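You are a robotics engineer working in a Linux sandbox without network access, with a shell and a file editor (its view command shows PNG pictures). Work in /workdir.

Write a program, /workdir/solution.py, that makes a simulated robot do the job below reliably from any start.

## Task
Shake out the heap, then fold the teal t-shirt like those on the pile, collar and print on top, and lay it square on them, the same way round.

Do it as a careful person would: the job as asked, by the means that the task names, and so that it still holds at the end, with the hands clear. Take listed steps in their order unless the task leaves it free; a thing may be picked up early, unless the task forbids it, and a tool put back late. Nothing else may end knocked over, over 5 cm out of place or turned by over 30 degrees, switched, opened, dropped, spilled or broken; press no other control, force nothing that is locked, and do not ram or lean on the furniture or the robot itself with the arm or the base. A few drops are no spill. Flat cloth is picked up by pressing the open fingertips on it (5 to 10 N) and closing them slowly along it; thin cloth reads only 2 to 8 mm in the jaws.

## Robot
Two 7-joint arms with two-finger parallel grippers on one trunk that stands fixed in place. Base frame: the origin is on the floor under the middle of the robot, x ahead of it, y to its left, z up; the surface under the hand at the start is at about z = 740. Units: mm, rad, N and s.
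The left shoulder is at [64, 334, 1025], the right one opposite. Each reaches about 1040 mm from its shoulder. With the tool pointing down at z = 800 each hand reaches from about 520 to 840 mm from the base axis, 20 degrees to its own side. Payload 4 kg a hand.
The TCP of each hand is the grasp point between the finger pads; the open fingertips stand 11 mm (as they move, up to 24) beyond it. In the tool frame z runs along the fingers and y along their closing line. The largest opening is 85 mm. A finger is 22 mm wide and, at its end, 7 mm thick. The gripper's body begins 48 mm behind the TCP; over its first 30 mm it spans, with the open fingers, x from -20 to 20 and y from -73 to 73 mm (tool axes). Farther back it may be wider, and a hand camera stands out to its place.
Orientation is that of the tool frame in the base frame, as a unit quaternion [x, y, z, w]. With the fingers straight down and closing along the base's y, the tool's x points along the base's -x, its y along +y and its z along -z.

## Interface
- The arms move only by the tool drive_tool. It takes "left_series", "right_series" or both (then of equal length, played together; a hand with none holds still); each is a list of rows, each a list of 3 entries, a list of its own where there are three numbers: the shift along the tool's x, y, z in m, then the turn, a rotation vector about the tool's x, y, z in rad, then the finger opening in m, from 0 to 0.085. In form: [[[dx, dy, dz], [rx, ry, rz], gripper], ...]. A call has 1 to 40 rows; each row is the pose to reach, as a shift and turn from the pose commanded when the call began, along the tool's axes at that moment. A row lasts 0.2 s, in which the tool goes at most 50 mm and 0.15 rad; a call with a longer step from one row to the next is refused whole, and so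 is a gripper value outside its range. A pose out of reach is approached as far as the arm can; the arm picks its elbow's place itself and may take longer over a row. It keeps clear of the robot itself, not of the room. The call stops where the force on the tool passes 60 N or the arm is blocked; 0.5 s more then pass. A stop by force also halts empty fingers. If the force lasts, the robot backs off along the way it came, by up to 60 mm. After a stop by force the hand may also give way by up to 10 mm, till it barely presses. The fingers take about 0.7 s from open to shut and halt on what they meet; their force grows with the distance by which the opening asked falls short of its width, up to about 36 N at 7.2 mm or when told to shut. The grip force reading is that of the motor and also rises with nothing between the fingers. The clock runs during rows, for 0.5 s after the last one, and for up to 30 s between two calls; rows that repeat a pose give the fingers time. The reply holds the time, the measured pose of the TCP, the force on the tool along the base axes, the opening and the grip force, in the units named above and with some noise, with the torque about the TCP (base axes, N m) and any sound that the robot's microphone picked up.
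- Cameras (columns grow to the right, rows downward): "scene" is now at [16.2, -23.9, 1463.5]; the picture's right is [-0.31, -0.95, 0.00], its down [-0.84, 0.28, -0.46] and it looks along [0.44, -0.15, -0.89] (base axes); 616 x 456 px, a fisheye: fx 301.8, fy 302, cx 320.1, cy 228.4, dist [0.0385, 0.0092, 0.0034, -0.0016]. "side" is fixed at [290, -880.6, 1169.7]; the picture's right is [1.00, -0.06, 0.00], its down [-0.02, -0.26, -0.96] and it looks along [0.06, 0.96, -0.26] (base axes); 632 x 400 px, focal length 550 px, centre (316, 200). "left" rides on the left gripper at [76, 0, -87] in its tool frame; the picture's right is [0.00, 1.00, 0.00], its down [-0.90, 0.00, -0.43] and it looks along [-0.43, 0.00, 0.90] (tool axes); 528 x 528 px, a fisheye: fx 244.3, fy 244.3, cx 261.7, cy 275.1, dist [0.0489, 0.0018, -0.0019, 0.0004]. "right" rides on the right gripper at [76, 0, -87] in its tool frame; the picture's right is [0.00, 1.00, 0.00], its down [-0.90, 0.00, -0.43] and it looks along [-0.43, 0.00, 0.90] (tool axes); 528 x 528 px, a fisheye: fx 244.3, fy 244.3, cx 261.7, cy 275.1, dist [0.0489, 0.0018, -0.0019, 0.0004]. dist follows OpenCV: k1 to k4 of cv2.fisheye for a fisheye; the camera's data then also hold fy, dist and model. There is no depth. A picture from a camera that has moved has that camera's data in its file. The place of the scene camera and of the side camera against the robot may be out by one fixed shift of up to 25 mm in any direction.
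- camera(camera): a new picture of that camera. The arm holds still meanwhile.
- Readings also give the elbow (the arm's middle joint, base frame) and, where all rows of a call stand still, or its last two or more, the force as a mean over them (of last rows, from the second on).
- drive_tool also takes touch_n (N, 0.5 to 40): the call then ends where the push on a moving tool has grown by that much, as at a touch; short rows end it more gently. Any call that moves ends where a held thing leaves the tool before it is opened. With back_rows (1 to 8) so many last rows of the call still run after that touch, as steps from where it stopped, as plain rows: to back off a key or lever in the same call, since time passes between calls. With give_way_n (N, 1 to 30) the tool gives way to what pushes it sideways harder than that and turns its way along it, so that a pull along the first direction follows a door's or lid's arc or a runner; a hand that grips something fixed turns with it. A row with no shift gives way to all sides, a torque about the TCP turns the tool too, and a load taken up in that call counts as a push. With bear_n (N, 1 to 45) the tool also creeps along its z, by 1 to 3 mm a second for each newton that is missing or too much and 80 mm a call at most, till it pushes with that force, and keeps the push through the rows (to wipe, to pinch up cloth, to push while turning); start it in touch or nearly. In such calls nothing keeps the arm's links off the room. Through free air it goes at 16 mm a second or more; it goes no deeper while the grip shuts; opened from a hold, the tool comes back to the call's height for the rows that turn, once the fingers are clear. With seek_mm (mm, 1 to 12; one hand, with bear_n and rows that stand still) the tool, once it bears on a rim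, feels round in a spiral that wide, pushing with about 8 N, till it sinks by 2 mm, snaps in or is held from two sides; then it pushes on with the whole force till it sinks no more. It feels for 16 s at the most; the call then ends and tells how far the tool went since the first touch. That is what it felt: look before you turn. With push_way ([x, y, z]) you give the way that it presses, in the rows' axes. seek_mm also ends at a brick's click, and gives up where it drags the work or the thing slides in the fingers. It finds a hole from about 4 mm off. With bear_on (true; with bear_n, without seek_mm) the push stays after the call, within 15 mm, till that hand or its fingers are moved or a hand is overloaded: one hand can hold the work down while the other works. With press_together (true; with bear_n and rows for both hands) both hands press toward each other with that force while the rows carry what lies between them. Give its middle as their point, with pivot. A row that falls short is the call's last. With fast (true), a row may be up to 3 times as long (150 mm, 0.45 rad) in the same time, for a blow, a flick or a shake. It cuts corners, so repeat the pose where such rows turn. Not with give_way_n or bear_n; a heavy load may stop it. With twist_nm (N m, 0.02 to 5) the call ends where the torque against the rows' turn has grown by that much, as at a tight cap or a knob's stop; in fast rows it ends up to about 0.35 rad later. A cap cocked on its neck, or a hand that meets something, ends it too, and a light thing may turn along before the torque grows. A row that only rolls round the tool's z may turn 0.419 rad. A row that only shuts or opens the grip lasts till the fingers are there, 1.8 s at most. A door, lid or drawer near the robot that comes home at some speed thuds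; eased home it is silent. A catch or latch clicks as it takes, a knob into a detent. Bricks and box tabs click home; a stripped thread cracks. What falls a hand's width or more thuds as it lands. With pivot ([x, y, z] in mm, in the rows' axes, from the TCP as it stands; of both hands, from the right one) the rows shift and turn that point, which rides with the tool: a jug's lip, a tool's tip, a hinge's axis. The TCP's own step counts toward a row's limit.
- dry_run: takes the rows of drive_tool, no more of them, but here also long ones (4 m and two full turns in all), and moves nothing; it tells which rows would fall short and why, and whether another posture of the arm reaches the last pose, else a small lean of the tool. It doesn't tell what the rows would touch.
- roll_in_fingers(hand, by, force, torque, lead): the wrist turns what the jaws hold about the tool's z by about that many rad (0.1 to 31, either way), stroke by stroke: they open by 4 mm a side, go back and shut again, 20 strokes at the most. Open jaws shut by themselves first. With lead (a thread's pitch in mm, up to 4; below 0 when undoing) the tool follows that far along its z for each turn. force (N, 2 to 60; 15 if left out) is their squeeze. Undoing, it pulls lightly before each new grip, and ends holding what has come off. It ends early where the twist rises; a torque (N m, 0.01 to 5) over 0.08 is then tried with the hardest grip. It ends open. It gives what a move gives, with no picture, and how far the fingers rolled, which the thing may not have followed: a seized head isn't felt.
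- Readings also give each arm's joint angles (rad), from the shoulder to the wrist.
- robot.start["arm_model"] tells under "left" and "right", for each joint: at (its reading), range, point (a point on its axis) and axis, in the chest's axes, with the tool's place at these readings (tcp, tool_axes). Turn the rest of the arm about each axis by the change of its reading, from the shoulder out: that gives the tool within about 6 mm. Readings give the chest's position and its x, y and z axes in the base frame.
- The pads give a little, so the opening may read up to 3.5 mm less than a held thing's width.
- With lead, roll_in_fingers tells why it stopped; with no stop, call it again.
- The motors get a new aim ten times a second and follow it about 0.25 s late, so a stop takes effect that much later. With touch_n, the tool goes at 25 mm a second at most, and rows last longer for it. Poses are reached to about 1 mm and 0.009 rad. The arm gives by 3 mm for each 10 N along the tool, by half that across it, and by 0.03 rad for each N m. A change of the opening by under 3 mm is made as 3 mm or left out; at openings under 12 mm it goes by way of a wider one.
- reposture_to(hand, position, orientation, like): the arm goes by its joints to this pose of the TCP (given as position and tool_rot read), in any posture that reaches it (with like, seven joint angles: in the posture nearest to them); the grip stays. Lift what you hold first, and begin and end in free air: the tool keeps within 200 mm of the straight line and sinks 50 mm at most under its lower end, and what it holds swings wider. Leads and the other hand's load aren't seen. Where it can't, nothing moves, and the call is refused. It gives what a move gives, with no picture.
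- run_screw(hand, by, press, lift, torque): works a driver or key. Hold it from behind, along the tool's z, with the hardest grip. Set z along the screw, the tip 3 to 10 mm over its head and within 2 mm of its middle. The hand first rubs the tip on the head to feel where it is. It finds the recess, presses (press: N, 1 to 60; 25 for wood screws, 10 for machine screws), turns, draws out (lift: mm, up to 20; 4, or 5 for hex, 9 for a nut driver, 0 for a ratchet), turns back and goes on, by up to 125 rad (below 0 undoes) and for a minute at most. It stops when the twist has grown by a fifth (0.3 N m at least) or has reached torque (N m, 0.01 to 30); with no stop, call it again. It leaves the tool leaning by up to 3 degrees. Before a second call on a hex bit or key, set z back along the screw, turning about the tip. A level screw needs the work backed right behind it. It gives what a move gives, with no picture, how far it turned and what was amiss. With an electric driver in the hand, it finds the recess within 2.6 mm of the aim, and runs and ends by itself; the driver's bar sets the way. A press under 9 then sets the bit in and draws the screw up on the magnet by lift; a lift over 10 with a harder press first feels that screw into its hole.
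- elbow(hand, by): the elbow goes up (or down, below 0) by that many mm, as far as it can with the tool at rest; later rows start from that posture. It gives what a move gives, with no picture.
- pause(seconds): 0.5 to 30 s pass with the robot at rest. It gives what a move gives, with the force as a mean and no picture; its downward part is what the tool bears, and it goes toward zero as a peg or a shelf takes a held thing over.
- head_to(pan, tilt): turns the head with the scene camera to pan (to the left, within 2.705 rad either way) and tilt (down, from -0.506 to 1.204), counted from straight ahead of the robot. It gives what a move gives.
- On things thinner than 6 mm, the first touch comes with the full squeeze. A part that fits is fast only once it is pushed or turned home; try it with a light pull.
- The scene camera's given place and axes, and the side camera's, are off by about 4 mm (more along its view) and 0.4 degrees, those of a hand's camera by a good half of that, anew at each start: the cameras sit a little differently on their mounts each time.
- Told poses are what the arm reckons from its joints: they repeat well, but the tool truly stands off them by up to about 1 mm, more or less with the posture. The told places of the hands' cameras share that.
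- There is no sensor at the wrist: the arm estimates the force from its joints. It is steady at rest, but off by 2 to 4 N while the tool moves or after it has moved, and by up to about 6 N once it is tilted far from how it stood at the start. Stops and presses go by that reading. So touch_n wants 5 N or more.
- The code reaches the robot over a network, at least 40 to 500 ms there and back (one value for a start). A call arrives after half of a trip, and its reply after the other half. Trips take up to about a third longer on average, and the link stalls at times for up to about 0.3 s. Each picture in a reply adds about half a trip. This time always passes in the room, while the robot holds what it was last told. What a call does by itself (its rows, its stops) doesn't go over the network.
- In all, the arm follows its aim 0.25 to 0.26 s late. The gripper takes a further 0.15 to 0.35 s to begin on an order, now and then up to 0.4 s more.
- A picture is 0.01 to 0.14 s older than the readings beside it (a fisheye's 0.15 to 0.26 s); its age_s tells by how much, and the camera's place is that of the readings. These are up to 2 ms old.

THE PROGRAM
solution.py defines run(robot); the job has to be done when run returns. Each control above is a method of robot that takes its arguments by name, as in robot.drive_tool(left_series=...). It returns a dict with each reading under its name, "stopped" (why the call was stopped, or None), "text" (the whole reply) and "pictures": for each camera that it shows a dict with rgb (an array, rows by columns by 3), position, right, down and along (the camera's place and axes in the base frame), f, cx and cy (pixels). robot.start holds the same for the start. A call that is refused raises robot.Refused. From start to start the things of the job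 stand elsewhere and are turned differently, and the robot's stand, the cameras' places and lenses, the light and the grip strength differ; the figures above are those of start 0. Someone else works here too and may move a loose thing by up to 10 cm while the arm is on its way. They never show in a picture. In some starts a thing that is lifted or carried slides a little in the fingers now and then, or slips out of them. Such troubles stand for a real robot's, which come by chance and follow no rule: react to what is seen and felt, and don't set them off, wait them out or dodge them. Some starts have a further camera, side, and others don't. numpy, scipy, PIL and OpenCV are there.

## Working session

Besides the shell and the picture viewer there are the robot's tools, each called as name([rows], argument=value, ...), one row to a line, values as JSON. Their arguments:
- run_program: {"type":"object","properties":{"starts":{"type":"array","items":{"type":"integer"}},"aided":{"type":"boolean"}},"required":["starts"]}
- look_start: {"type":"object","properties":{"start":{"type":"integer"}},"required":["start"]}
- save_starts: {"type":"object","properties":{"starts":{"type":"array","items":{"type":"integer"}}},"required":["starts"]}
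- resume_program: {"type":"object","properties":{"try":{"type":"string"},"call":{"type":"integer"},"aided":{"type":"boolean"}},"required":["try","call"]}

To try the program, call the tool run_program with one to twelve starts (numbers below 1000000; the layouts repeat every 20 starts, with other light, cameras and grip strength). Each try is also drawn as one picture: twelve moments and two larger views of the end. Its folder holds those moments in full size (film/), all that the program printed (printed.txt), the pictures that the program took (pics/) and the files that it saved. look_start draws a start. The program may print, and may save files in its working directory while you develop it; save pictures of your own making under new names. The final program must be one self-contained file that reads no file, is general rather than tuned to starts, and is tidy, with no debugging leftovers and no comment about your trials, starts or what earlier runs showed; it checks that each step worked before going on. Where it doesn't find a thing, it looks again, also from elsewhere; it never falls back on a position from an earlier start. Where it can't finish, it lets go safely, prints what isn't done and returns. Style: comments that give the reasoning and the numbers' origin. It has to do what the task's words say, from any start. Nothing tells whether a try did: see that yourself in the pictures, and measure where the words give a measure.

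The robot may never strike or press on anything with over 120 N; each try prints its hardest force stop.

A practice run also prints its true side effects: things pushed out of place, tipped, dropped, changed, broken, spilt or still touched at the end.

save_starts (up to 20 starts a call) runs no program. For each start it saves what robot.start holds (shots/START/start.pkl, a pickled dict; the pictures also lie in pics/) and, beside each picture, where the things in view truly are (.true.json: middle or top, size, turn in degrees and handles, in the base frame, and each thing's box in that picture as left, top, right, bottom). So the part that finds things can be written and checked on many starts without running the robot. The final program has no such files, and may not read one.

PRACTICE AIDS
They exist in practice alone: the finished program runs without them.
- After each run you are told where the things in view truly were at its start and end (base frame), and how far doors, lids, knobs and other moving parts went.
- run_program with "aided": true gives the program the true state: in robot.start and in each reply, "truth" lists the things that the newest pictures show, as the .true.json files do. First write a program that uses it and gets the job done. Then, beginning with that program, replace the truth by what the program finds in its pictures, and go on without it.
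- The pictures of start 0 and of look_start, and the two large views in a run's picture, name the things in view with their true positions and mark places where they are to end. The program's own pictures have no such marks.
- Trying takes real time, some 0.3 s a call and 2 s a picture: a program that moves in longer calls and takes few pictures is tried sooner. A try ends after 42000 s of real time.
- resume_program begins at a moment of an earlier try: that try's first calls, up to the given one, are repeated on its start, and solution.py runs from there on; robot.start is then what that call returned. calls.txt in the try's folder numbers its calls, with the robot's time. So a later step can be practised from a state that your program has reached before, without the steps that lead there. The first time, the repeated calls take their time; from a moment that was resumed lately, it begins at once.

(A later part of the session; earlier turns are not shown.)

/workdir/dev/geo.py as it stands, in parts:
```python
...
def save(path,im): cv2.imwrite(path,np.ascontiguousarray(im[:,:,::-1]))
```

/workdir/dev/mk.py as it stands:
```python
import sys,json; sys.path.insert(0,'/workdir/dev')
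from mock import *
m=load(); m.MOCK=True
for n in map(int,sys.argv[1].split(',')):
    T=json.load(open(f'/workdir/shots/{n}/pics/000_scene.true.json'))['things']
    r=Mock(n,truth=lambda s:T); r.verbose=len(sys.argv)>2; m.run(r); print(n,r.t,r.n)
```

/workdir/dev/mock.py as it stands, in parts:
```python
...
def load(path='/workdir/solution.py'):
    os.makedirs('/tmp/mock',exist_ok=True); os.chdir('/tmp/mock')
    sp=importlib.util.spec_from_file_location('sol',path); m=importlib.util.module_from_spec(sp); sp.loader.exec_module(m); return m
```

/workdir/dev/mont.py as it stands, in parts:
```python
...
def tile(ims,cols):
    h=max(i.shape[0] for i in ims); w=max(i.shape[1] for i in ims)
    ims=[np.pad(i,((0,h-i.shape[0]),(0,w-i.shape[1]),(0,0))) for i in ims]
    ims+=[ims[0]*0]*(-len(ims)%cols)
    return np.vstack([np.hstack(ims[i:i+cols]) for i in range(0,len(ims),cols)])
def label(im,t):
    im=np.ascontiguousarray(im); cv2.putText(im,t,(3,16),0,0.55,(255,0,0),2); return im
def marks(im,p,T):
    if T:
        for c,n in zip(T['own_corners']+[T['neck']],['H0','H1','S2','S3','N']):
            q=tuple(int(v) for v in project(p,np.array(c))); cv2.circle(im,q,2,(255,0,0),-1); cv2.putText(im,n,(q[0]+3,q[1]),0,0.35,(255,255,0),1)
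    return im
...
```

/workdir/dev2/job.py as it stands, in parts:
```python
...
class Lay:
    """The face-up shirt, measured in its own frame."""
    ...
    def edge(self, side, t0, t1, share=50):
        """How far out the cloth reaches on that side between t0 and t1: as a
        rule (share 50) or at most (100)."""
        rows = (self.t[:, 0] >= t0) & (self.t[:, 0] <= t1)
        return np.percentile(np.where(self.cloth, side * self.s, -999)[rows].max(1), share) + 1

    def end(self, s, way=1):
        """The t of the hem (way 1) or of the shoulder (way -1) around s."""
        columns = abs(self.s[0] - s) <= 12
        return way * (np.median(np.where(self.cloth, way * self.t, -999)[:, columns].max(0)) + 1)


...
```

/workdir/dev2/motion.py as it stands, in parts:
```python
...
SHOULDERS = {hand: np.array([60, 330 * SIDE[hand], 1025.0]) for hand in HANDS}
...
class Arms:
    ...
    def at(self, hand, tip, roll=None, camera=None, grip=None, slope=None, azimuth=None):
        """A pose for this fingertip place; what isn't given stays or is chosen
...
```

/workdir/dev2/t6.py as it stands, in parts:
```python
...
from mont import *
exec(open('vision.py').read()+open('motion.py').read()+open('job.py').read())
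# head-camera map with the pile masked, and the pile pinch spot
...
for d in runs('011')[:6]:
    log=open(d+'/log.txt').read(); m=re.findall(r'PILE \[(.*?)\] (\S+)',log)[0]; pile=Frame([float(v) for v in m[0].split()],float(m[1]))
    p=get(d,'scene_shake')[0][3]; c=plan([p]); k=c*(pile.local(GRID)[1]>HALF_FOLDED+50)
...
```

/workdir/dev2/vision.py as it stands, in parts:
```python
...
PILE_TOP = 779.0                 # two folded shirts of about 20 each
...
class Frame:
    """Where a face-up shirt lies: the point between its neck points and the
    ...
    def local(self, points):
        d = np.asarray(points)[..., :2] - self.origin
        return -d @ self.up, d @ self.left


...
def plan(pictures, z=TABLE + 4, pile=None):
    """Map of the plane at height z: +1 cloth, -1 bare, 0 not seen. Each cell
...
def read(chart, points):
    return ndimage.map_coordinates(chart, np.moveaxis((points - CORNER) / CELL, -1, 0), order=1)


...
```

View /workdir/view/a.png

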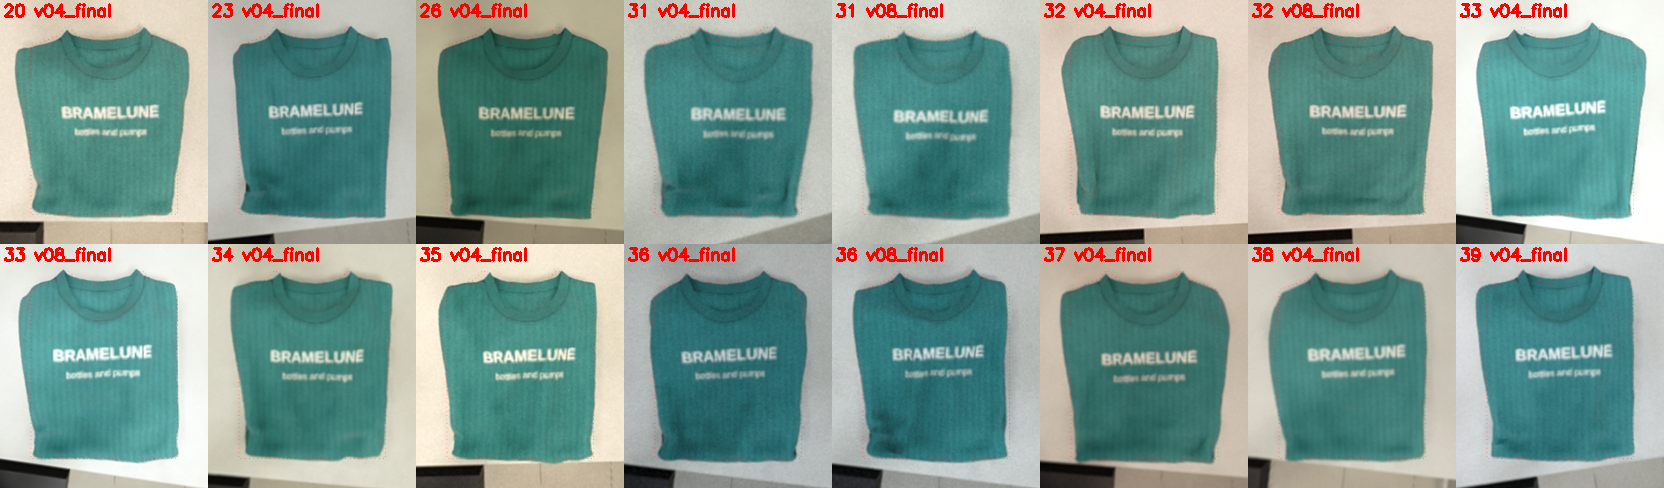

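```bash
mkdir -p /workdir/dev2 && cd /workdir/dev2 && cat > prof.py <<'EOF'
import sys,glob,pickle,re,ast,numpy as np
exec(open('vision.py').read()); exec(open('motion.py').read()); exec(open('job.py').read())
np.set_printoptions(precision=0,suppress=True,linewidth=220)
for r in sys.argv[1].split(','):
  for d in sorted(glob.glob(f'/workdir/runs/{r}_*')):
    var=C=None; pile=None; last=None
    for l in open(d+'/log.txt'):
        if l.startswith('variant'): nv=l.split(' ',2)[2].strip(); var=nv
        if l.startswith('PILE'):
            m=re.match(r'PILE \[\s*(\S+)\s+(\S+)\s*\] (\S+)',l); pile=Frame([float(m[1]),float(m[2])],float(m[3]))
        if l.startswith('LAY C'):
            a=re.findall(r'\[([^\]]*)\]',l); C=[np.array(x.split(),float) for x in a[1:3]]
        m=re.match(r'#(\d+) pic right inspect',l)
        if m: last=glob.glob(f'{d}/p{int(m[1]):03d}_*')[0]
        if l.startswith('END'):
            n,c,tag,pic,T,P=pickle.load(open(last,'rb'))
            L=Lay(plan([pic],PILE_TOP+14),pile)
            t,s=pile.local(np.array(T['corners'],float)); k=t>200
            le=np.array([L.edge(1,a,a+30) for a in (60,130,200)]); ri=np.array([L.edge(-1,a,a+30) for a in (60,130,200)])
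            print(d[-2:],var,'| strip L',C[0][[0,3,5]],'R',C[1][[0,3,5]],'| final L',le,round(s[k].max()),'R',ri,round(-s[k].min()),'| flare',round(le[0]+ri[0]-C[0][0]-C[1][0]),'fold',round(np.ptp(s[k])-C[0][3]-C[1][3]),'t',t[k],'col',round(L.end(0,-1)),'pr',np.array(L.print),T['top_z'])
EOF
python3 prof.py 012; cat /workdir/runs/012_start20/printed.txt | head -30; ls /workdir/runs/012_start20 | head -80 | tr '\n' ' '
```

```text
20 (136, 35, 25, 25, 1) | strip L [133. 133. 139.] R [135. 131. 135.] | final L [168. 159. 145.] 124 R [159. 151. 145.] 133 | flare 59 fold -7 t [354. 353.] col 27 pr [158. -11. 178.] 823.0
23 (139, 65, 10, 10, 1) | strip L [143. 139. 137.] R [135. 133. 135.] | final L [149. 143. 139.] 133 R [149. 149. 145.] 137 | flare 20 fold -2 t [362. 345.] col 25 pr [154.  -6. 172.] 825.0
26 (136, 55, 0, 0, 0) | strip L [147. 143. 145.] R [131. 125. 125.] | final L [155. 153. 141.] 129 R [165. 160. 149.] 134 | flare 42 fold -5 t [356. 365.] col 25 pr [160. -11. 174.] 820.0
31 (136, 55, 0, 0, 1) | strip L [143. 141. 143.] R [129. 117. 117.] | final L [159. 153. 140.] 116 R [159. 159. 149.] 128 | flare 46 fold -14 t [354. 353.] col 21 pr [162. -18. 172.] 823.0
31 (136, 55, 10, 10, 0) | strip L [135. 129. 133.] R [139. 135. 137.] | final L [155. 153. 143.] 122 R [139. 143. 140.] 135 | flare 20 fold -7 t [359. 349.] col 31 pr [166.  -8. 172.] 822.0
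32 (133, 55, 10, 20, 1) | strip L [133. 133. 137.] R [133. 123. 125.] | final L [153. 147. 133.] 116 R [139. 135. 135.] 132 | flare 26 fold -8 t [354. 356.] col 23 pr [156.  -6. 172.] 821.0
32 (136, 65, 0, 0, 1) | strip L [143. 139. 141.] R [141. 127. 125.] | final L [155. 151. 141.] 121 R [151. 151. 143.] 137 | flare 22 fold -7 t [356. 353.] col 23 pr [156. -10. 176.] 824.0
33 (136, 45, 10, 10, 1) | strip L [133. 127. 123.] R [143. 139. 141.] | final L [157. 153. 143.] 128 R [161. 155. 147.] 133 | flare 42 fold -5 t [355. 363.] col 23 pr [152.   5. 174.] 818.0
33 (139, 55, 20, 20, 0) | strip L [139. 131. 129.] R [151. 149. 147.] | final L [159. 159. 149.] 134 R [139. 137. 139.] 140 | flare 8 fold -6 t [348. 354.] col 23 pr [152.   4. 180.] 821.0
34 (136, 65, 0, 0, 1) | strip L [135. 133. 135.] R [137. 133. 137.] | final L [153. 149. 135.] 122 R [151. 146. 143.] 134 | flare 32 fold -10 t [347. 352.] col 27 pr [158.  -9. 170.] 820.0
35 (136, 45, 20, 20, 1) | strip L [141. 139. 139.] R [133. 129. 131.] | final L [154. 149. 139.] 114 R [145. 143. 141.] 144 | flare 25 fold -10 t [354. 353.] col 25 pr [156. -17. 166.] 822.0
36 (136, 55, 10, 10, 0) | strip L [137. 133. 137.] R [135. 127. 133.] | final L [148. 147. 141.] 121 R [147. 149. 141.] 132 | flare 23 fold -7 t [356. 353.] col 27 pr [156.  -1. 174.] 818.0
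36 (133, 55, 10, 20, 1) | strip L [135. 135. 137.] R [131. 129. 133.] | final L [158. 153. 141.] 128 R [135. 132. 131.] 136 | flare 27 fold 0 t [344. 354.] col 27 pr [152.  -3. 166.] 822.0
37 (133, 45, 0, 0, 0) | strip L [129. 127. 131.] R [139. 137. 139.] | final L [159. 155. 143.] 122 R [153. 159. 153.] 125 | flare 44 fold -17 t [361. 366.] col 29 pr [162.  -9. 174.] 818.0
38 (136, 45, 10, 25, 0) | strip L [143. 137. 129.] R [129. 127. 129.] | final L [144. 157. 151.] 124 R [137. 141. 139.] 136 | flare 9 fold -4 t [352. 358.] col 27 pr [152.  -7. 178.] 816.0
39 (139, 55, 20, 20, 0) | strip L [147. 145. 147.] R [131. 129. 131.] | final L [159. 153. 143.] 131 R [137. 139. 139.] 139 | flare 18 fold -4 t [353. 352.] col 17 pr [152.  -6. 176.] 822.0
trouble the shirt does not lie flat
calls.txt film film.png log.txt p005_right_begin.pkl p007_right_begin.pkl p009_right_take_end.pkl p011_right_take_end.pkl p013_right_take_end.pkl p019_scene_shake.pkl p021_left_take_lowest.pkl p023_left_take_lowest.pkl p029_scene_take_sleeve.pkl p033_left_take_sleeve.pkl p040_scene_shake.pkl p045_left_take_hem.pkl p046_right_take_hem.pkl p052_scene_shake.pkl p059_right_measure.pkl p061_right_measure.pkl p071_right_fold_side.pkl p073_right_fold_side.pkl p083_right_fold_side.pkl p085_right_fold_side.pkl p087_right_stack.pkl p092_scene_stack.pkl p094_scene_stack.pkl p100_right_inspect.pkl p101_scene_final.pkl p102_scene_trouble.pkl p113_scene_shake.pkl p115_left_regain_corner.pkl p117_left_regain_corner.pkl p129_right_regain_corner.pkl p131_right_regain_corner.pkl p133_right_regain_corner.pkl p139_scene_shake.pkl p141_left_take_lowest.pkl p143_left_take_lowest.pkl p149_scene_take_sleeve.pkl p153_left_take_sleeve.pkl p161_scene_trouble.pkl p166_scene_shake.pkl p168_left_regain_corner.pkl p170_left_regain_corner.pkl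 p182_right_regain_corner.pkl p184_right_regain_corner.pkl p186_right_regain_corner.pkl p192_scene_shake.pkl p194_left_take_lowest.pkl p196_left_take_lowest.pkl p202_scene_take_sleeve.pkl p206_left_take_sleeve.pkl p213_scene_shake.pkl p218_left_take_hem.pkl p219_right_take_hem.pkl p225_scene_shake.pkl p232_right_measure.pkl p234_right_measure.pkl p236_left_take_hem.pkl p237_right_take_hem.pkl p243_scene_shake.pkl p250_right_measure.pkl p252_right_measure.pkl p253_scene_trouble.pkl pics printed.txt solution.py v01_A.png v02_B.png v03_C.png v04_final.png v05_A.png v06_A.png 
```

```bash
cd /workdir/dev; cat zf.py; python3 zf.py 012 scene_final 4 400
```

```text
import sys,pickle,glob,cv2,numpy as np
from mont import *
# oblique zoom on the pile from a saved picture
r=sys.argv[1]; tag=sys.argv[2]; cols=int(sys.argv[3]); N=int(sys.argv[4]); idx=int(sys.argv[5]) if len(sys.argv)>5 else 0
ims=[]
for d in runs(r):
    g=get(d,tag)
    if not g: continue
    g=g[idx]; p=g[3]; c=np.array(g[4]['centre'],float) if g[4] else np.array([420,-560,790.])
    o=np.array(p['position'],float); f=c-o; D=np.linalg.norm(f); f/=D; rt=np.cross(f,[0,0,1.]); rt/=np.linalg.norm(rt); dn=np.cross(f,rt)
    u,v=np.meshgrid(np.linspace(-270,270,N),np.linspace(-250,250,int(N*250/270)))
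    P=c+u[...,None]*rt+v[...,None]*dn; uv=project(p,P.reshape(-1,3)).reshape(P.shape[:2]+(2,)).astype(np.float32)
    ims.append(label(cv2.remap(p['rgb'],uv[...,0],uv[...,1],cv2.INTER_CUBIC),d.split('start')[-1]))
save('/workdir/view/a.png',tile(ims,cols))
```

View /workdir/view/a.png

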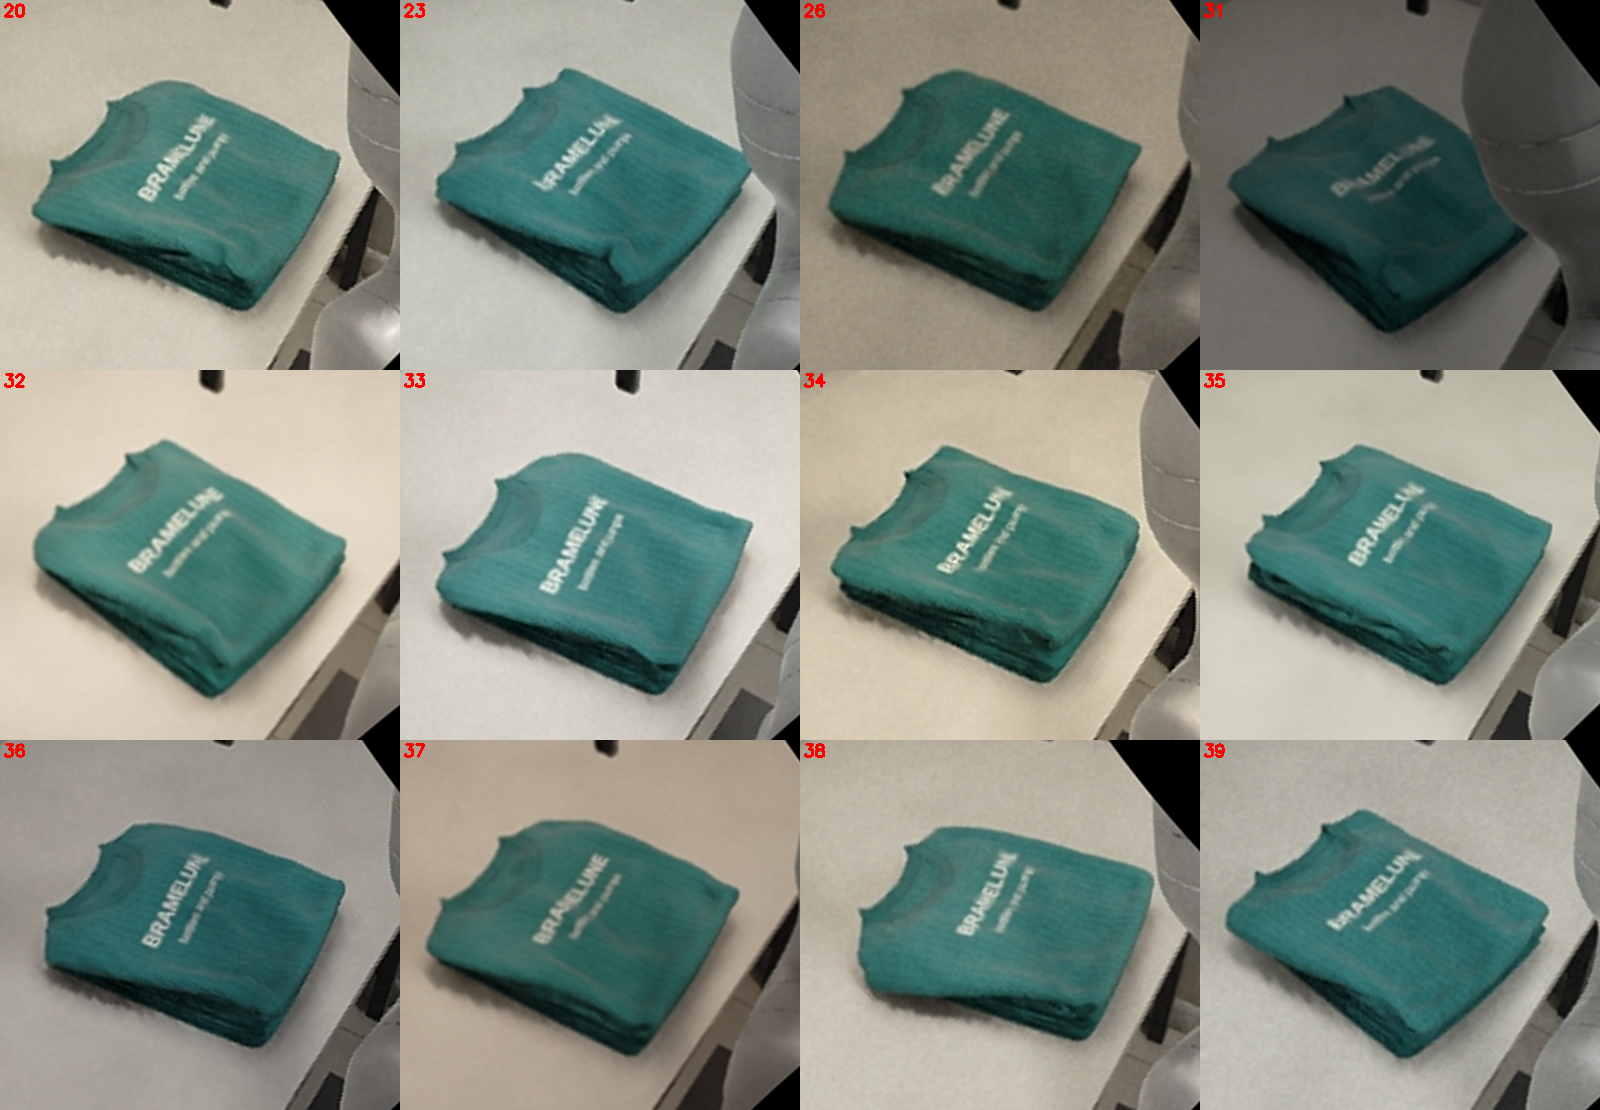

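```bash
cd /workdir/dev2 && cat > t7.py <<'EOF'
import glob,re,numpy as np
exec(open('vision.py').read()); exec(open('motion.py').read())
seen={}
for d in sorted(glob.glob('/workdir/runs/01[02]_*')+glob.glob('/workdir/runs/009_*')):
    n=int(d.split('start')[1])%20
    for l in open(d+'/log.txt'):
        m=re.match(r'PILE \[\s*(\S+)\s+(\S+)\s*\] (\S+)',l)
        if m: seen[n]=Frame([float(m[1]),float(m[2])],float(m[3])); break
for n,p in sorted(seen.items()):
    print(n,p.origin,p.angle,[round(np.linalg.norm(np.r_[p.at(-10,142-i),1125]-SHOULDERS['left'])) for i in (55,80)])
EOF
python3 t7.py; cat mk.py; cat replay.py
```

```text
0 [ 588.6 -604.3] 0.4 [1009, 1030]
1 [ 593.8 -565.6] -1.2 [981, 1001]
2 [ 590.1 -595. ] 1.4 [1001, 1022]
3 [ 601.1 -605. ] -6.4 [1023, 1042]
4 [ 613.1 -591.1] -10.0 [1022, 1040]
5 [ 588.9 -482.8] 5.6 [904, 926]
6 [ 587.7 -520.2] 4.2 [935, 956]
7 [ 569.8 -495.2] 0.6 [908, 928]
8 [ 614.6 -518.7] -0.7 [954, 974]
9 [ 607.4 -536.6] 7.6 [956, 979]
10 [ 597.2 -604.1] -9.8 [1024, 1042]
11 [ 610.6 -671.3] -15.4 [1094, 1111]
12 [ 601.6 -484.4] -2.9 [921, 941]
13 [ 599.  -482.4] 8.4 [907, 929]
14 [ 624.2 -571.8] 5.3 [997, 1018]
15 [ 581.8 -557.6] -1.1 [967, 988]
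16 [ 606.  -535.9] 7.2 [955, 977]
17 [ 591.7 -494.8] 4.5 [916, 938]
18 [ 590.2 -611.4] 6.5 [1010, 1033]
19 [ 598.9 -589.8] -9.6 [1013, 1031]
"""kinematic check with scripted maps"""
import sys,json,traceback; sys.path.insert(0,'/workdir/dev')
from mock import *
import cv2
m=load(); m.MOCK=True; cur={}
def paint(*polys):
    M=np.full(m.GRID.shape[:2],-1,np.float32)
    for p in polys: cv2.fillPoly(M,[((np.array(p,float)-m.CORNER)/m.CELL)[:,::-1].round().astype(np.int32)],1.)
    return M
def printed(M,f):
    M[paint(f.at([155,155,180,180],[-85,85,85,-85]))>0]=-1; return M
def plan(pics,z=744,pile=None):
    fr=sys._getframe(); names=[]; loc={}
    while fr: names.append(fr.f_code.co_name); loc.setdefault(fr.f_code.co_name,fr.f_locals); fr=fr.f_back
    if 'find_pile' in names or 'inspect' in names: return printed(paint(cur['pile'].at(*m.outline(141,141,362).T)),cur['pile'])
    if 'take_end' in names:
        a=np.linspace(0,2*np.pi,30); c=np.array([390,-140.]); sg=cur['turn']
        return paint(c+100*np.c_[np.cos(a),np.sin(a)],c+sg*np.array([[60,0],[90,125],[0,60]]))
    if 'take_sleeve' in names: return paint([(520,60),(680,90),(780,200),(800,-450),(600,-230)])
    if 'take_hem' in names:
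        y=loc['take_hem']['y']; return paint([(310,y+238),(800,y+238),(800,y-238),(335,y-238)])
    L=loc['measure']; return printed(paint(L['guess'].at(*m.outline(L.get('left'),L.get('right')).T)),L['guess'])
m.plan=plan
m.Dev.starting_over=lambda s,t: print('  over:',t)
def lowest(s,axis):
    return s.pose['left'][:3]-110*m.pointing(s.pose['left'])-[0,0,76],np.r_[axis,1040]
m.Job.lowest=lowest
if hasattr(m,'has_print'): m.has_print=lambda *a: sys._getframe(1).f_code.co_name!='take_sleeve'
for n in map(int,sys.argv[1].split(',')):
    T=json.load(open(f'/workdir/shots/{n}/pics/000_scene.true.json'))['things']
    t=[t for t in T if t['name'].startswith('folded')][0]; a=t['yaw']+90; cur['pile']=m.Frame(np.array(t['centre'][:2])+180*m.towards(a),a); cur['turn']=-1 if n in(3,8,10,17) else 1
    r=Mock(n,truth=lambda s:T); r.verbose=len(sys.argv)>2; print('== layout',n); m.run(r); print(n,round(r.t),r.n)
"""runs the program on the kinematic mock with the real pictures of an earlier run"""
import sys,glob,pickle,re,traceback,json,io,contextlib; sys.path.insert(0,'/workdir/dev')
from mock import *
import cv2
m=load(); m.MOCK=True
for d in sys.argv[1:]:
    d='/workdir/runs/'+d; n=int(d.split('start')[-1])%20
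    Q={}
    for f in sorted(glob.glob(d+'/p*.pkl')):
        g=pickle.load(open(f,'rb')); Q.setdefault((g[1],g[2]),[]).append(g[3])
    T=json.load(open(f'/workdir/shots/{n}/pics/000_scene.true.json'))['things']
    def pic(s,c):
        names=[f.name for f in traceback.extract_stack()]
        if c=='scene':
            p=dict(Q['scene','final'][0])
            if 'take_sleeve' in names:
                p['rgb']=cv2.imread('/workdir/runs/010_start10/film/03_69s.png')[:,:,::-1]
            return p
        for key,tag in (('inspect','final'),('stack','stack'),('measure','fold_sides'),('begin','begin'),('take_end','take_end'),('take_lowest','take_lowest'),('take_sleeve','take_sleeve'),('take_hem','take_hem')):
            if key in names:
                q=Q[c,tag]; return q.pop(0) if len(q)>1 else q[0]
    r=Mock(n,pic=pic,truth=lambda s:T); spy=m.Spy(r); j=m.Dev(spy); j.PATIENCE=0; j.HALF=147
    try:
        with contextlib.redirect_stdout(io.StringIO()): j.work()
        print(d[-11:],'ok')
    except m.Trouble as e: print(d[-11:],'TROUBLE',e)
    if len(sys.argv)<4: print(''.join(l[:200] for l in open('log.txt') if re.match('LAY|VERD|SPAN',l)))
```

```bash
cd /workdir/runs; for s in 20 23 26 33 34 35 37 38 39; do echo == $s; grep -E "^(TROUBLE|SPAN|VERDICT|LAY A)" 012_start$s/log.txt | cut -c1-150; done
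```

```text
== 20
SPAN 736
LAY A [ 908.9 -102.7] 1.4 True l [209. 267. 241. 237. 237. 237.] r [233. 281. 235. 233. 233. 235.] end [661. 659. 659.] print [164.   0. 172.]
VERDICT the folded shirt is too wide for the pile
TROUBLE forced 233.2
SPAN 700
TROUBLE the left hand is empty 360.4
SPAN 672
LAY A [ 900.7 -103. ] 2.4 False l [ -9. 207. 257. 249. 251. 197.] r [195. 293. 307. 325. 293. 249.] end [631. 609. 585.] print [116.  53. 114.]
LAY A [ 903.1 -101. ] 2.2 False l [ -3. 137. 275. 251. 251. 247.] r [177. 279. 301. 321. 291. 247.] end [637. 611. 585.] print [118.  59. 106.]
TROUBLE final the shirt does not lie flat
== 23
SPAN 673
LAY A [ 910.8 -173.6] -3.5 True l [223. 311. 241. 241. 241. 243.] r [231. 257. 231. 231. 231. 233.] end [665. 659. 653.] print [160.  -3. 170.]
VERDICT None
TROUBLE forced 242.0
SPAN 658
TROUBLE the right hand has the hem, not a sleeve 353.5
SPAN 641
TROUBLE the right hand is empty 442.9
SPAN 683
TROUBLE the right hand has the hem, not a sleeve 507.7
SPAN 660
LAY A [ 920.6 -124.3] 0.7 True l [239. 287. 241. 243. 241. 245.] r [189. 281. 235. 233. 231. 233.] end [667. 665. 665.] print None
TROUBLE final the shirt lies face down
== 26
SPAN 728
LAY A [914.1 -92.8] 1.5 True l [217. 299. 251. 247. 247. 249.] r [233. 279. 229. 229. 229. 231.] end [669. 671. 671.] print [162.   7. 170.]
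VERDICT the folded shirt is too wide for the pile
TROUBLE forced 214.5
SPAN 681
TROUBLE the hem does not lie open 341.8
TROUBLE the right arm fell short 364.4
TROUBLE the right arm fell short 383.6
TROUBLE a call was refused: row 1 steps farther than a row can; nothing moved 386.9
TROUBLE a call was refused: row 1 steps farther than a row can; nothing moved 390.6
TROUBLE a call was refused: row 1 steps farther than a row can; nothing moved 394.1
TROUBLE final a call was refused: row 1 steps farther than a row can; nothing moved
== 33
SPAN 732
LAY A [920.2 -80.8] -0.4 True l [219. 265. 247. 243. 241. 241.] r [243. 289. 237. 239. 239. 241.] end [663. 663. 665.] print [162.   6. 172.]
VERDICT the folded shirt is too wide for the pile
TROUBLE forced 214.9
SPAN 692
TROUBLE the left hand is empty 343.4
SPAN 707
LAY A [912.1 -99.4] -1.3 True l [215. 293. 243. 241. 239. 245.] r [245. 293. 241. 241. 239. 239.] end [663. 661. 659.] print [164.   -1.3 170.5]
VERDICT None
== 34
SPAN 733
LAY A [ 926.8 -148.9] -1.7 True l [217. 285. 243. 243. 239. 241.] r [239. 287. 237. 233. 233. 235.] end [685. 683. 675.] print [164.   1. 170.]
VERDICT None
TROUBLE forced 236.9
TROUBLE the left hand is empty 336.6
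TROUBLE the left hand is empty 364.9
TROUBLE the left hand is empty 396.3
TROUBLE final the left hand is empty
== 35
SPAN 726
LAY A [ 917.8 -132.4] -0.7 True l [223. 291. 237. 239. 237. 241.] r [237. 293. 241. 241. 241. 239.] end [673. 669. 665.] print [160.   -2.3 168.5]
VERDICT None
TROUBLE forced 215.0
TROUBLE the left hand is empty 303.0
TROUBLE the left hand is empty 330.8
TROUBLE the left hand is empty 359.0
TROUBLE final the left hand is empty
== 37
SPAN 676
LAY A [ 929.8 -100.9] -0.8 True l [221. 299. 245. 241. 243. 243.] r [233. 289. 235. 235. 235. 239.] end [673. 671. 667.] print [162.  -3. 174.]
VERDICT the folded shirt is too wide for the pile
TROUBLE forced 214.9
SPAN 708
TROUBLE the right hand has the hem, not a sleeve 313.7
SPAN 685
TROUBLE the right hand is empty 398.4
SPAN 712
TROUBLE the right hand has the hem, not a sleeve 455.8
SPAN 694
LAY A [923.9 -93.1] 2.2 True l [223. 283. 245. 249. 249. 251.] r [201. 275. 223. 223. 221. 221.] end [675. 673. 673.] print None
TROUBLE final the shirt lies face down
== 38
SPAN 729
LAY A [ 920.2 -137.8] -0.5 True l [227. 289. 237. 237. 237. 237.] r [233. 307. 237. 237. 237. 239.] end [665. 665. 665.] print [154.  -2. 172.]
VERDICT None
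TROUBLE forced 226.9
SPAN 694
TROUBLE the right hand has the hem, not a sleeve 334.9
SPAN 618
TROUBLE the shirt is not held by opposite corners 393.1
SPAN 674
TROUBLE the hem does not lie open 491.4
TROUBLE the right arm fell short 509.9
TROUBLE a call was refused: row 1 steps farther than a row can; nothing moved 514.3
TROUBLE a call was refused: row 1 steps farther than a row can; nothing moved 518.1
TROUBLE a call was refused: row 1 steps farther than a row can; nothing moved 521.9
TROUBLE final a call was refused: row 1 steps farther than a row can; nothing moved
== 39
SPAN 731
LAY A [ 928.5 -131. ] -1.6 True l [215. 293. 245. 243. 239. 239.] r [233. 285. 237. 239. 239. 237.] end [673. 669. 665.] print [161.4   4.  168. ]
VERDICT None
TROUBLE forced 225.2
SPAN 668
TROUBLE the right hand has the hem, not a sleeve 326.0
SPAN 647
TROUBLE the hem does not lie open 423.3
TROUBLE the left hand is empty 523.2
TROUBLE the left hand is empty 556.0
TROUBLE final the left hand is empty
```

```bash
cd /workdir/runs; for s in 34 35; do echo == $s; awk '/TROUBLE forced/{f=1} f' 012_start$s/log.txt | grep -v -E "^   (q|st)" | cut -c1-210 | sed -n '24,48p'; done; cat /workdir/dev/mont.py; cat /workdir/dev/hang.py
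```

```text
== 34
#124 [4406s 295.7] drive regain_corner/put_down/release (4) | l [399.4, -128.1, 788.6] F[-1.5, 0.2, -1.2] o30.4 | r [429.7, -619.7, 1083.4] F[-0.5, 0.5, -1.0] o85.3 
#125 [4431s 297.1] drive regain_corner/put_down/release (3) | l [384.5, -127.9, 863.2] F[-1.6, 0.6, -2.0] o30.4 | r [429.8, -619.8, 1083.3] F[-0.5, 0.6, -1.0] o85.3 
#126 [4449s 299.0] drive regain_corner/put_down/park (4) | l [384.3, -128.4, 863.4] F[-1.3, 0.5, -1.5] o50.4 | r [429.7, -619.8, 1083.4] F[-0.6, 0.7, -0.9] o85.3 
#127 [4452s 302.5] drive regain_corner/put_down/park (8) | l [429.8, 419.5, 1082.9] F[-2.8, -0.3, -0.7] o85.3 | r [429.7, -619.8, 1083.4] F[-0.4, 0.4, -1.4] o85.3 
#128 [4453s 304.8] drive regain_corner/take_end/find_shirt (7) | l [429.8, 419.3, 1083.0] F[-1.6, -0.3, -0.7] o85.3 | r [373.7, -149.6, 1113.0] F[-1.2, -1.3, 0.5] o85.3 
#129 pic right regain_corner [[407.0, -102.0, 770.0], [723.0, -174.0, 798.0], [526.0, -146.0, 741.0], [683.0, -118.0, 741.0]] [563.0, -202.0, 741.0] 832.0
#130 [4455s 306.6] drive regain_corner/take_end/find_shirt (3) | l [429.9, 419.5, 1083.3] F[-1.8, -0.6, -1.5] o85.3 | r [482.3, -147.4, 1112.9] F[0.7, 0.3, -0.3] o85.3 
#131 pic right regain_corner [[407.0, -102.0, 770.0], [723.0, -174.0, 798.0], [526.0, -146.0, 741.0], [683.0, -118.0, 741.0]] [563.0, -202.0, 741.0] 832.0
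#132 [4458s 308.6] drive regain_corner/take_end (4) | l [429.8, 419.3, 1083.2] F[-1.4, -1.4, -1.5] o85.3 | r [367.3, -118.1, 952.7] F[0.2, -1.8, 0.9] o85.3 
#133 pic right regain_corner [[407.0, -102.0, 770.0], [723.0, -174.0, 798.0], [526.0, -146.0, 741.0], [683.0, -118.0, 741.0]] [563.0, -202.0, 741.0] 832.0
#134 [4460s 310.9] drive regain_corner/take_end (3) | l [429.9, 419.3, 1083.2] F[-2.3, -0.8, -0.7] o85.3 | r [367.2, -118.6, 822.5] F[-1.1, -1.2, -0.2] o40.3 
#135 [4473s 312.1] drive regain_corner/take_end/pinch (2) | l [429.8, 419.4, 1083.2] F[-1.8, -0.6, -1.2] o85.3 | r [368.2, -117.9, 765.2] F[-0.6, -1.0, 9.5] o41.1 
#136 [4530s 314.5] drive regain_corner/take_end/pinch (4) | l [429.7, 419.4, 1083.3] F[-1.6, -0.7, -1.5] o85.3 | r [368.2, -118.0, 767.5] F[-2.1, -1.4, 13.4] o7.5 
#137 [4657s 320.7] drive take_lowest (21) | l [620.5, 39.4, 1070.2] F[-1.9, 1.2, -0.2] o85.3 | r [578.2, -205.8, 1774.2] F[-0.6, -2.9, -1.6] o6.0 
#138 [4740s 325.6] drive take_lowest/shake (9) | l [620.5, 39.2, 1070.3] F[-2.3, 1.1, -0.1] o85.3 | r [578.8, -204.7, 1773.5] F[0.5, -3.0, -1.2] o6.0 
#139 pic scene shake [[585.0, -193.0, 1802.0], [634.0, -263.0, 1463.0], [680.0, -161.0, 1088.0], [605.0, -254.0, 1268.0]] [575.0, -229.0, 1141.0] 1807.0
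#140 [4782s 328.1] drive take_lowest (7) | l [626.8, -42.3, 1070.4] F[-1.5, 1.1, -0.8] o85.3 | r [578.6, -205.2, 1773.5] F[0.4, -3.0, -0.8] o6.0 
#141 pic left take_lowest [[585.0, -193.0, 1802.0], [633.0, -263.0, 1463.0], [679.0, -162.0, 1088.0], [606.0, -255.0, 1267.0]] [575.0, -230.0, 1141.0] 1807.0
#142 [4822s 330.4] drive take_lowest (6) | l [532.1, -54.3, 1069.6] F[-2.7, 1.6, -1.2] o85.3 | r [578.8, -204.6, 1773.4] F[0.4, -2.7, -1.0] o6.0 
#143 pic left take_lowest [[585.0, -193.0, 1802.0], [633.0, -263.0, 1463.0], [679.0, -162.0, 1088.0], [606.0, -255.0, 1267.0]] [575.0, -229.0, 1141.0] 1807.0
#144 [4874s 333.5] drive take_lowest (6) | l [599.3, -106.3, 1070.5] F[-1.3, 1.6, 0.2] o85.3 | r [578.7, -204.7, 1773.5] F[0.4, -2.9, -1.9] o6.0 
#145 [4927s 336.6] drive take_lowest (3) | l [600.1, -105.2, 1069.4] F[-1.5, 1.9, -0.5] o0.0 | r [578.8, -204.8, 1773.5] F[0.3, -2.8, -1.8] o6.0 
TROUBLE the left hand is empty 336.6
#146 pic scene trouble [[585.0, -193.0, 1802.0], [633.0, -263.0, 1463.0], [679.0, -162.0, 1088.0], [606.0, -255.0, 1267.0]] [575.0, -229.0, 1141.0] 1807.0
#147 [4974s 339.3] drive regain_corner/park (4) | l [600.2, -105.4, 1070.3] F[-1.5, 1.8, -1.1] o50.4 | r [578.8, -204.7, 1773.5] F[0.4, -2.9, -1.7] o6.0 
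== 35
#124 [4114s 266.1] drive regain_corner/put_down/release (4) | l [400.1, -117.2, 788.3] F[1.8, 1.4, -0.4] o30.0 | r [429.6, -619.8, 1083.1] F[-0.8, -0.8, 1.0] o85.3 
#125 [4139s 267.4] drive regain_corner/put_down/release (3) | l [385.0, -117.3, 863.4] F[0.9, 1.2, 1.2] o30.0 | r [429.7, -619.8, 1082.9] F[-0.6, -0.4, 1.1] o85.3 
#126 [4150s 269.1] drive regain_corner/put_down/park (4) | l [384.8, -116.9, 863.5] F[0.6, 1.4, 1.1] o50.0 | r [429.6, -619.8, 1083.1] F[-0.9, -0.3, 1.2] o85.3 
#127 [4153s 272.5] drive regain_corner/put_down/park (8) | l [430.6, 419.3, 1083.5] F[0.1, 0.0, -0.7] o84.8 | r [429.6, -619.8, 1083.1] F[-0.8, -0.3, 0.5] o85.3 
#128 [4155s 275.2] drive regain_corner/take_end/find_shirt (7) | l [430.8, 418.9, 1083.5] F[-0.1, 1.1, -1.8] o84.8 | r [374.5, -150.8, 1113.6] F[-1.4, -2.3, 0.2] o85.3 
#129 pic right regain_corner [[405.0, -103.0, 771.0], [667.0, -114.0, 794.0], [549.0, -231.0, 741.0], [726.0, -80.0, 741.0]] [585.0, -220.0, 750.0] 845.0
#130 [4157s 277.2] drive regain_corner/take_end/find_shirt (3) | l [430.2, 418.9, 1083.3] F[0.8, 1.0, -0.7] o84.8 | r [474.7, -136.7, 1112.8] F[0.2, -0.5, 0.7] o85.3 
#131 pic right regain_corner [[405.0, -103.0, 771.0], [667.0, -114.0, 794.0], [549.0, -231.0, 741.0], [726.0, -80.0, 741.0]] [585.0, -220.0, 750.0] 845.0
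#132 [4160s 279.6] drive regain_corner/take_end (4) | l [430.2, 418.9, 1083.3] F[1.3, 1.1, -1.0] o84.8 | r [368.9, -117.5, 952.9] F[-0.8, 1.2, 3.5] o85.3 
#133 pic right regain_corner [[405.0, -103.0, 771.0], [667.0, -114.0, 794.0], [549.0, -231.0, 741.0], [726.0, -80.0, 741.0]] [585.0, -220.0, 750.0] 845.0
#134 [4162s 281.4] drive regain_corner/take_end (3) | l [430.2, 418.9, 1083.3] F[0.9, 0.6, -0.6] o84.8 | r [368.6, -117.7, 823.3] F[0.0, -1.1, 0.2] o39.9 
#135 [4175s 282.3] drive regain_corner/take_end/pinch (2) | l [430.1, 419.0, 1083.3] F[0.6, 0.5, -0.8] o84.8 | r [368.7, -117.4, 765.3] F[-1.2, -1.8, 9.8] o40.7 
#136 [4210s 283.8] drive regain_corner/take_end/pinch (4) | l [430.1, 419.0, 1083.2] F[1.2, 0.6, -0.9] o84.8 | r [369.5, -117.2, 767.4] F[-1.4, 0.0, 12.5] o6.3 
#137 [4348s 290.2] drive take_lowest (21) | l [620.3, 39.3, 1070.5] F[-0.4, 0.7, -0.9] o84.8 | r [578.2, -205.1, 1774.1] F[-0.4, -0.9, 1.4] o5.2 
#138 [4434s 294.9] drive take_lowest/shake (9) | l [620.5, 39.5, 1070.1] F[-0.3, 0.5, -0.8] o84.8 | r [578.9, -205.2, 1773.7] F[0.1, -1.0, 1.3] o5.2 
#139 pic scene shake [[572.0, -206.0, 1783.0], [668.0, -186.0, 1490.0], [664.0, -163.0, 1132.0], [658.0, -274.0, 1281.0]] [610.0, -182.0, 1182.0] 1810.0
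#140 [4468s 297.0] drive take_lowest (7) | l [627.6, -42.0, 1070.3] F[0.7, 0.1, -1.1] o84.8 | r [578.9, -205.2, 1774.1] F[1.0, 0.8, 1.7] o5.2 
#141 pic left take_lowest [[572.0, -206.0, 1784.0], [668.0, -186.0, 1491.0], [663.0, -163.0, 1132.0], [658.0, -274.0, 1281.0]] [610.0, -182.0, 1183.0] 1811.0
#142 [4504s 298.9] drive take_lowest (6) | l [532.2, -55.1, 1070.3] F[-0.3, 0.3, -2.1] o84.8 | r [578.9, -205.0, 1774.0] F[1.6, -1.1, 0.9] o5.2 
#143 pic left take_lowest [[572.0, -206.0, 1784.0], [668.0, -186.0, 1491.0], [662.0, -163.0, 1132.0], [658.0, -274.0, 1281.0]] [609.0, -182.0, 1183.0] 1811.0
#144 [4541s 300.9] drive take_lowest (6) | l [609.7, -143.9, 1115.8] F[-0.4, -0.3, -1.3] o84.8 | r [578.9, -205.2, 1774.2] F[0.1, -0.9, 1.4] o5.2 
#145 [4579s 303.0] drive take_lowest (3) | l [609.3, -144.4, 1116.2] F[-0.7, 0.0, -1.3] o0.0 | r [578.9, -205.1, 1774.2] F[0.0, -0.8, 1.4] o5.2 
TROUBLE the left hand is empty 303.0
#146 pic scene trouble [[572.0, -206.0, 1784.0], [668.0, -186.0, 1491.0], [663.0, -163.0, 1132.0], [658.0, -274.0, 1281.0]] [609.0, -182.0, 1183.0] 1811.0
#147 [4614s 305.1] drive regain_corner/park (4) | l [609.3, -144.4, 1116.2] F[-0.7, -0.1, -1.2] o50.4 | r [578.9, -205.0, 1774.2] F[0.0, -0.9, 1.3] o5.2 
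import sys,glob,pickle,numpy as np,cv2,re
from geo import *
def runs(r): return sorted(glob.glob(f'/workdir/runs/{r}_start*'),key=lambda d:int(re.findall(r'start(\d+)',d)[0]))
def get(d,tag):
    f=sorted(glob.glob(f'{d}/p*_{tag}.pkl')); return [pickle.load(open(x,'rb')) for x in f]
def tile(ims,cols):
    h=max(i.shape[0] for i in ims); w=max(i.shape[1] for i in ims)
    ims=[np.pad(i,((0,h-i.shape[0]),(0,w-i.shape[1]),(0,0))) for i in ims]
    ims+=[ims[0]*0]*(-len(ims)%cols)
    return np.vstack([np.hstack(ims[i:i+cols]) for i in range(0,len(ims),cols)])
def label(im,t):
    im=np.ascontiguousarray(im); cv2.putText(im,t,(3,16),0,0.55,(255,0,0),2); return im
def marks(im,p,T):
    if T:
        for c,n in zip(T['own_corners']+[T['neck']],['H0','H1','S2','S3','N']):
            q=tuple(int(v) for v in project(p,np.array(c))); cv2.circle(im,q,2,(255,0,0),-1); cv2.putText(im,n,(q[0]+3,q[1]),0,0.35,(255,255,0),1)
    return im
if __name__=='__main__':
    r=sys.argv[1]; tags=sys.argv[2].split(','); cols=int(sys.argv[3]); sc=float(sys.argv[4]); sel=sys.argv[5].split(',') if len(sys.argv)>5 else None
    ims=[]
    for d in runs(r):
        n=re.findall(r'start(\d+)',d)[0]
        if sel and n not in sel: continue
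        for t in tags:
            for g in get(d,t)[:1] or [None]:
                if g is None: ims.append(np.zeros((10,10,3),np.uint8)); continue
                im=marks(g[3]['rgb'].copy(),g[3],g[4])
                if g[1]=='scene': im=im[:,100:560]
                ims.append(label(cv2.resize(im,None,fx=sc,fy=sc,interpolation=cv2.INTER_AREA),n+' '+t))
    save('/workdir/view/a.png',tile(ims,cols))
import sys,re,json,numpy as np
from mont import runs
np.set_printoptions(precision=0,suppress=True,linewidth=220)
for d in runs(sys.argv[1]):
    st=None; out=[]
    for L in open(d+'/log.txt'):
        if L.startswith('variant'): v=L.strip()
        if L.startswith('   st'): st=json.loads(L[6:])
        if L.startswith('PILE'): pl=L.strip()
        m=re.match(r'#\d+ pic scene stack (\[\[.*\]\]) (\[.*\])',L)
        if m:
            C=np.array(json.loads(m[1])+[json.loads(m[2])]); a,b=np.array(st['left'][:3]),np.array(st['right'][:3]); o=(a+b)/2; s=(a-b)/np.linalg.norm(a-b); u=np.array([s[1],-s[0],0])
            Q=np.c_[(C-o)@u,(C-o)@s,C[:,2]-o[2]]; out.append(' '.join('(%d %d %d)'%tuple(q) for q in Q))
    print(v, pl[pl.find('true'):]); [print('   ',o) for o in out]
```

```bash
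cd /workdir/dev; cat > show.py <<'EOF'
import sys,glob,pickle,cv2,numpy as np
from mont import *
# show.py cols scale run:num,num ...
ims=[]; sc=float(sys.argv[2])
for a in sys.argv[3:]:
    r,ns=a.split(':')
    for n in ns.split(','):
        g=pickle.load(open(glob.glob(f'/workdir/runs/{r}/p{int(n):03d}_*')[0],'rb'))
        im=marks(g[3]['rgb'].copy(),g[3],g[4])
        if g[1]=='scene': im=im[:,50:578]
        ims.append(label(cv2.resize(im,None,fx=sc,fy=sc,interpolation=cv2.INTER_AREA),r[-2:]+' '+n+' '+g[2]))
save('/workdir/view/a.png',tile(ims,int(sys.argv[1])))
EOF
python3 show.py 4 0.75 012_start34:131,139,141,143 012_start35:131,139,141,143 012_start35:11,19,21,23
```

```text
(no output)
```

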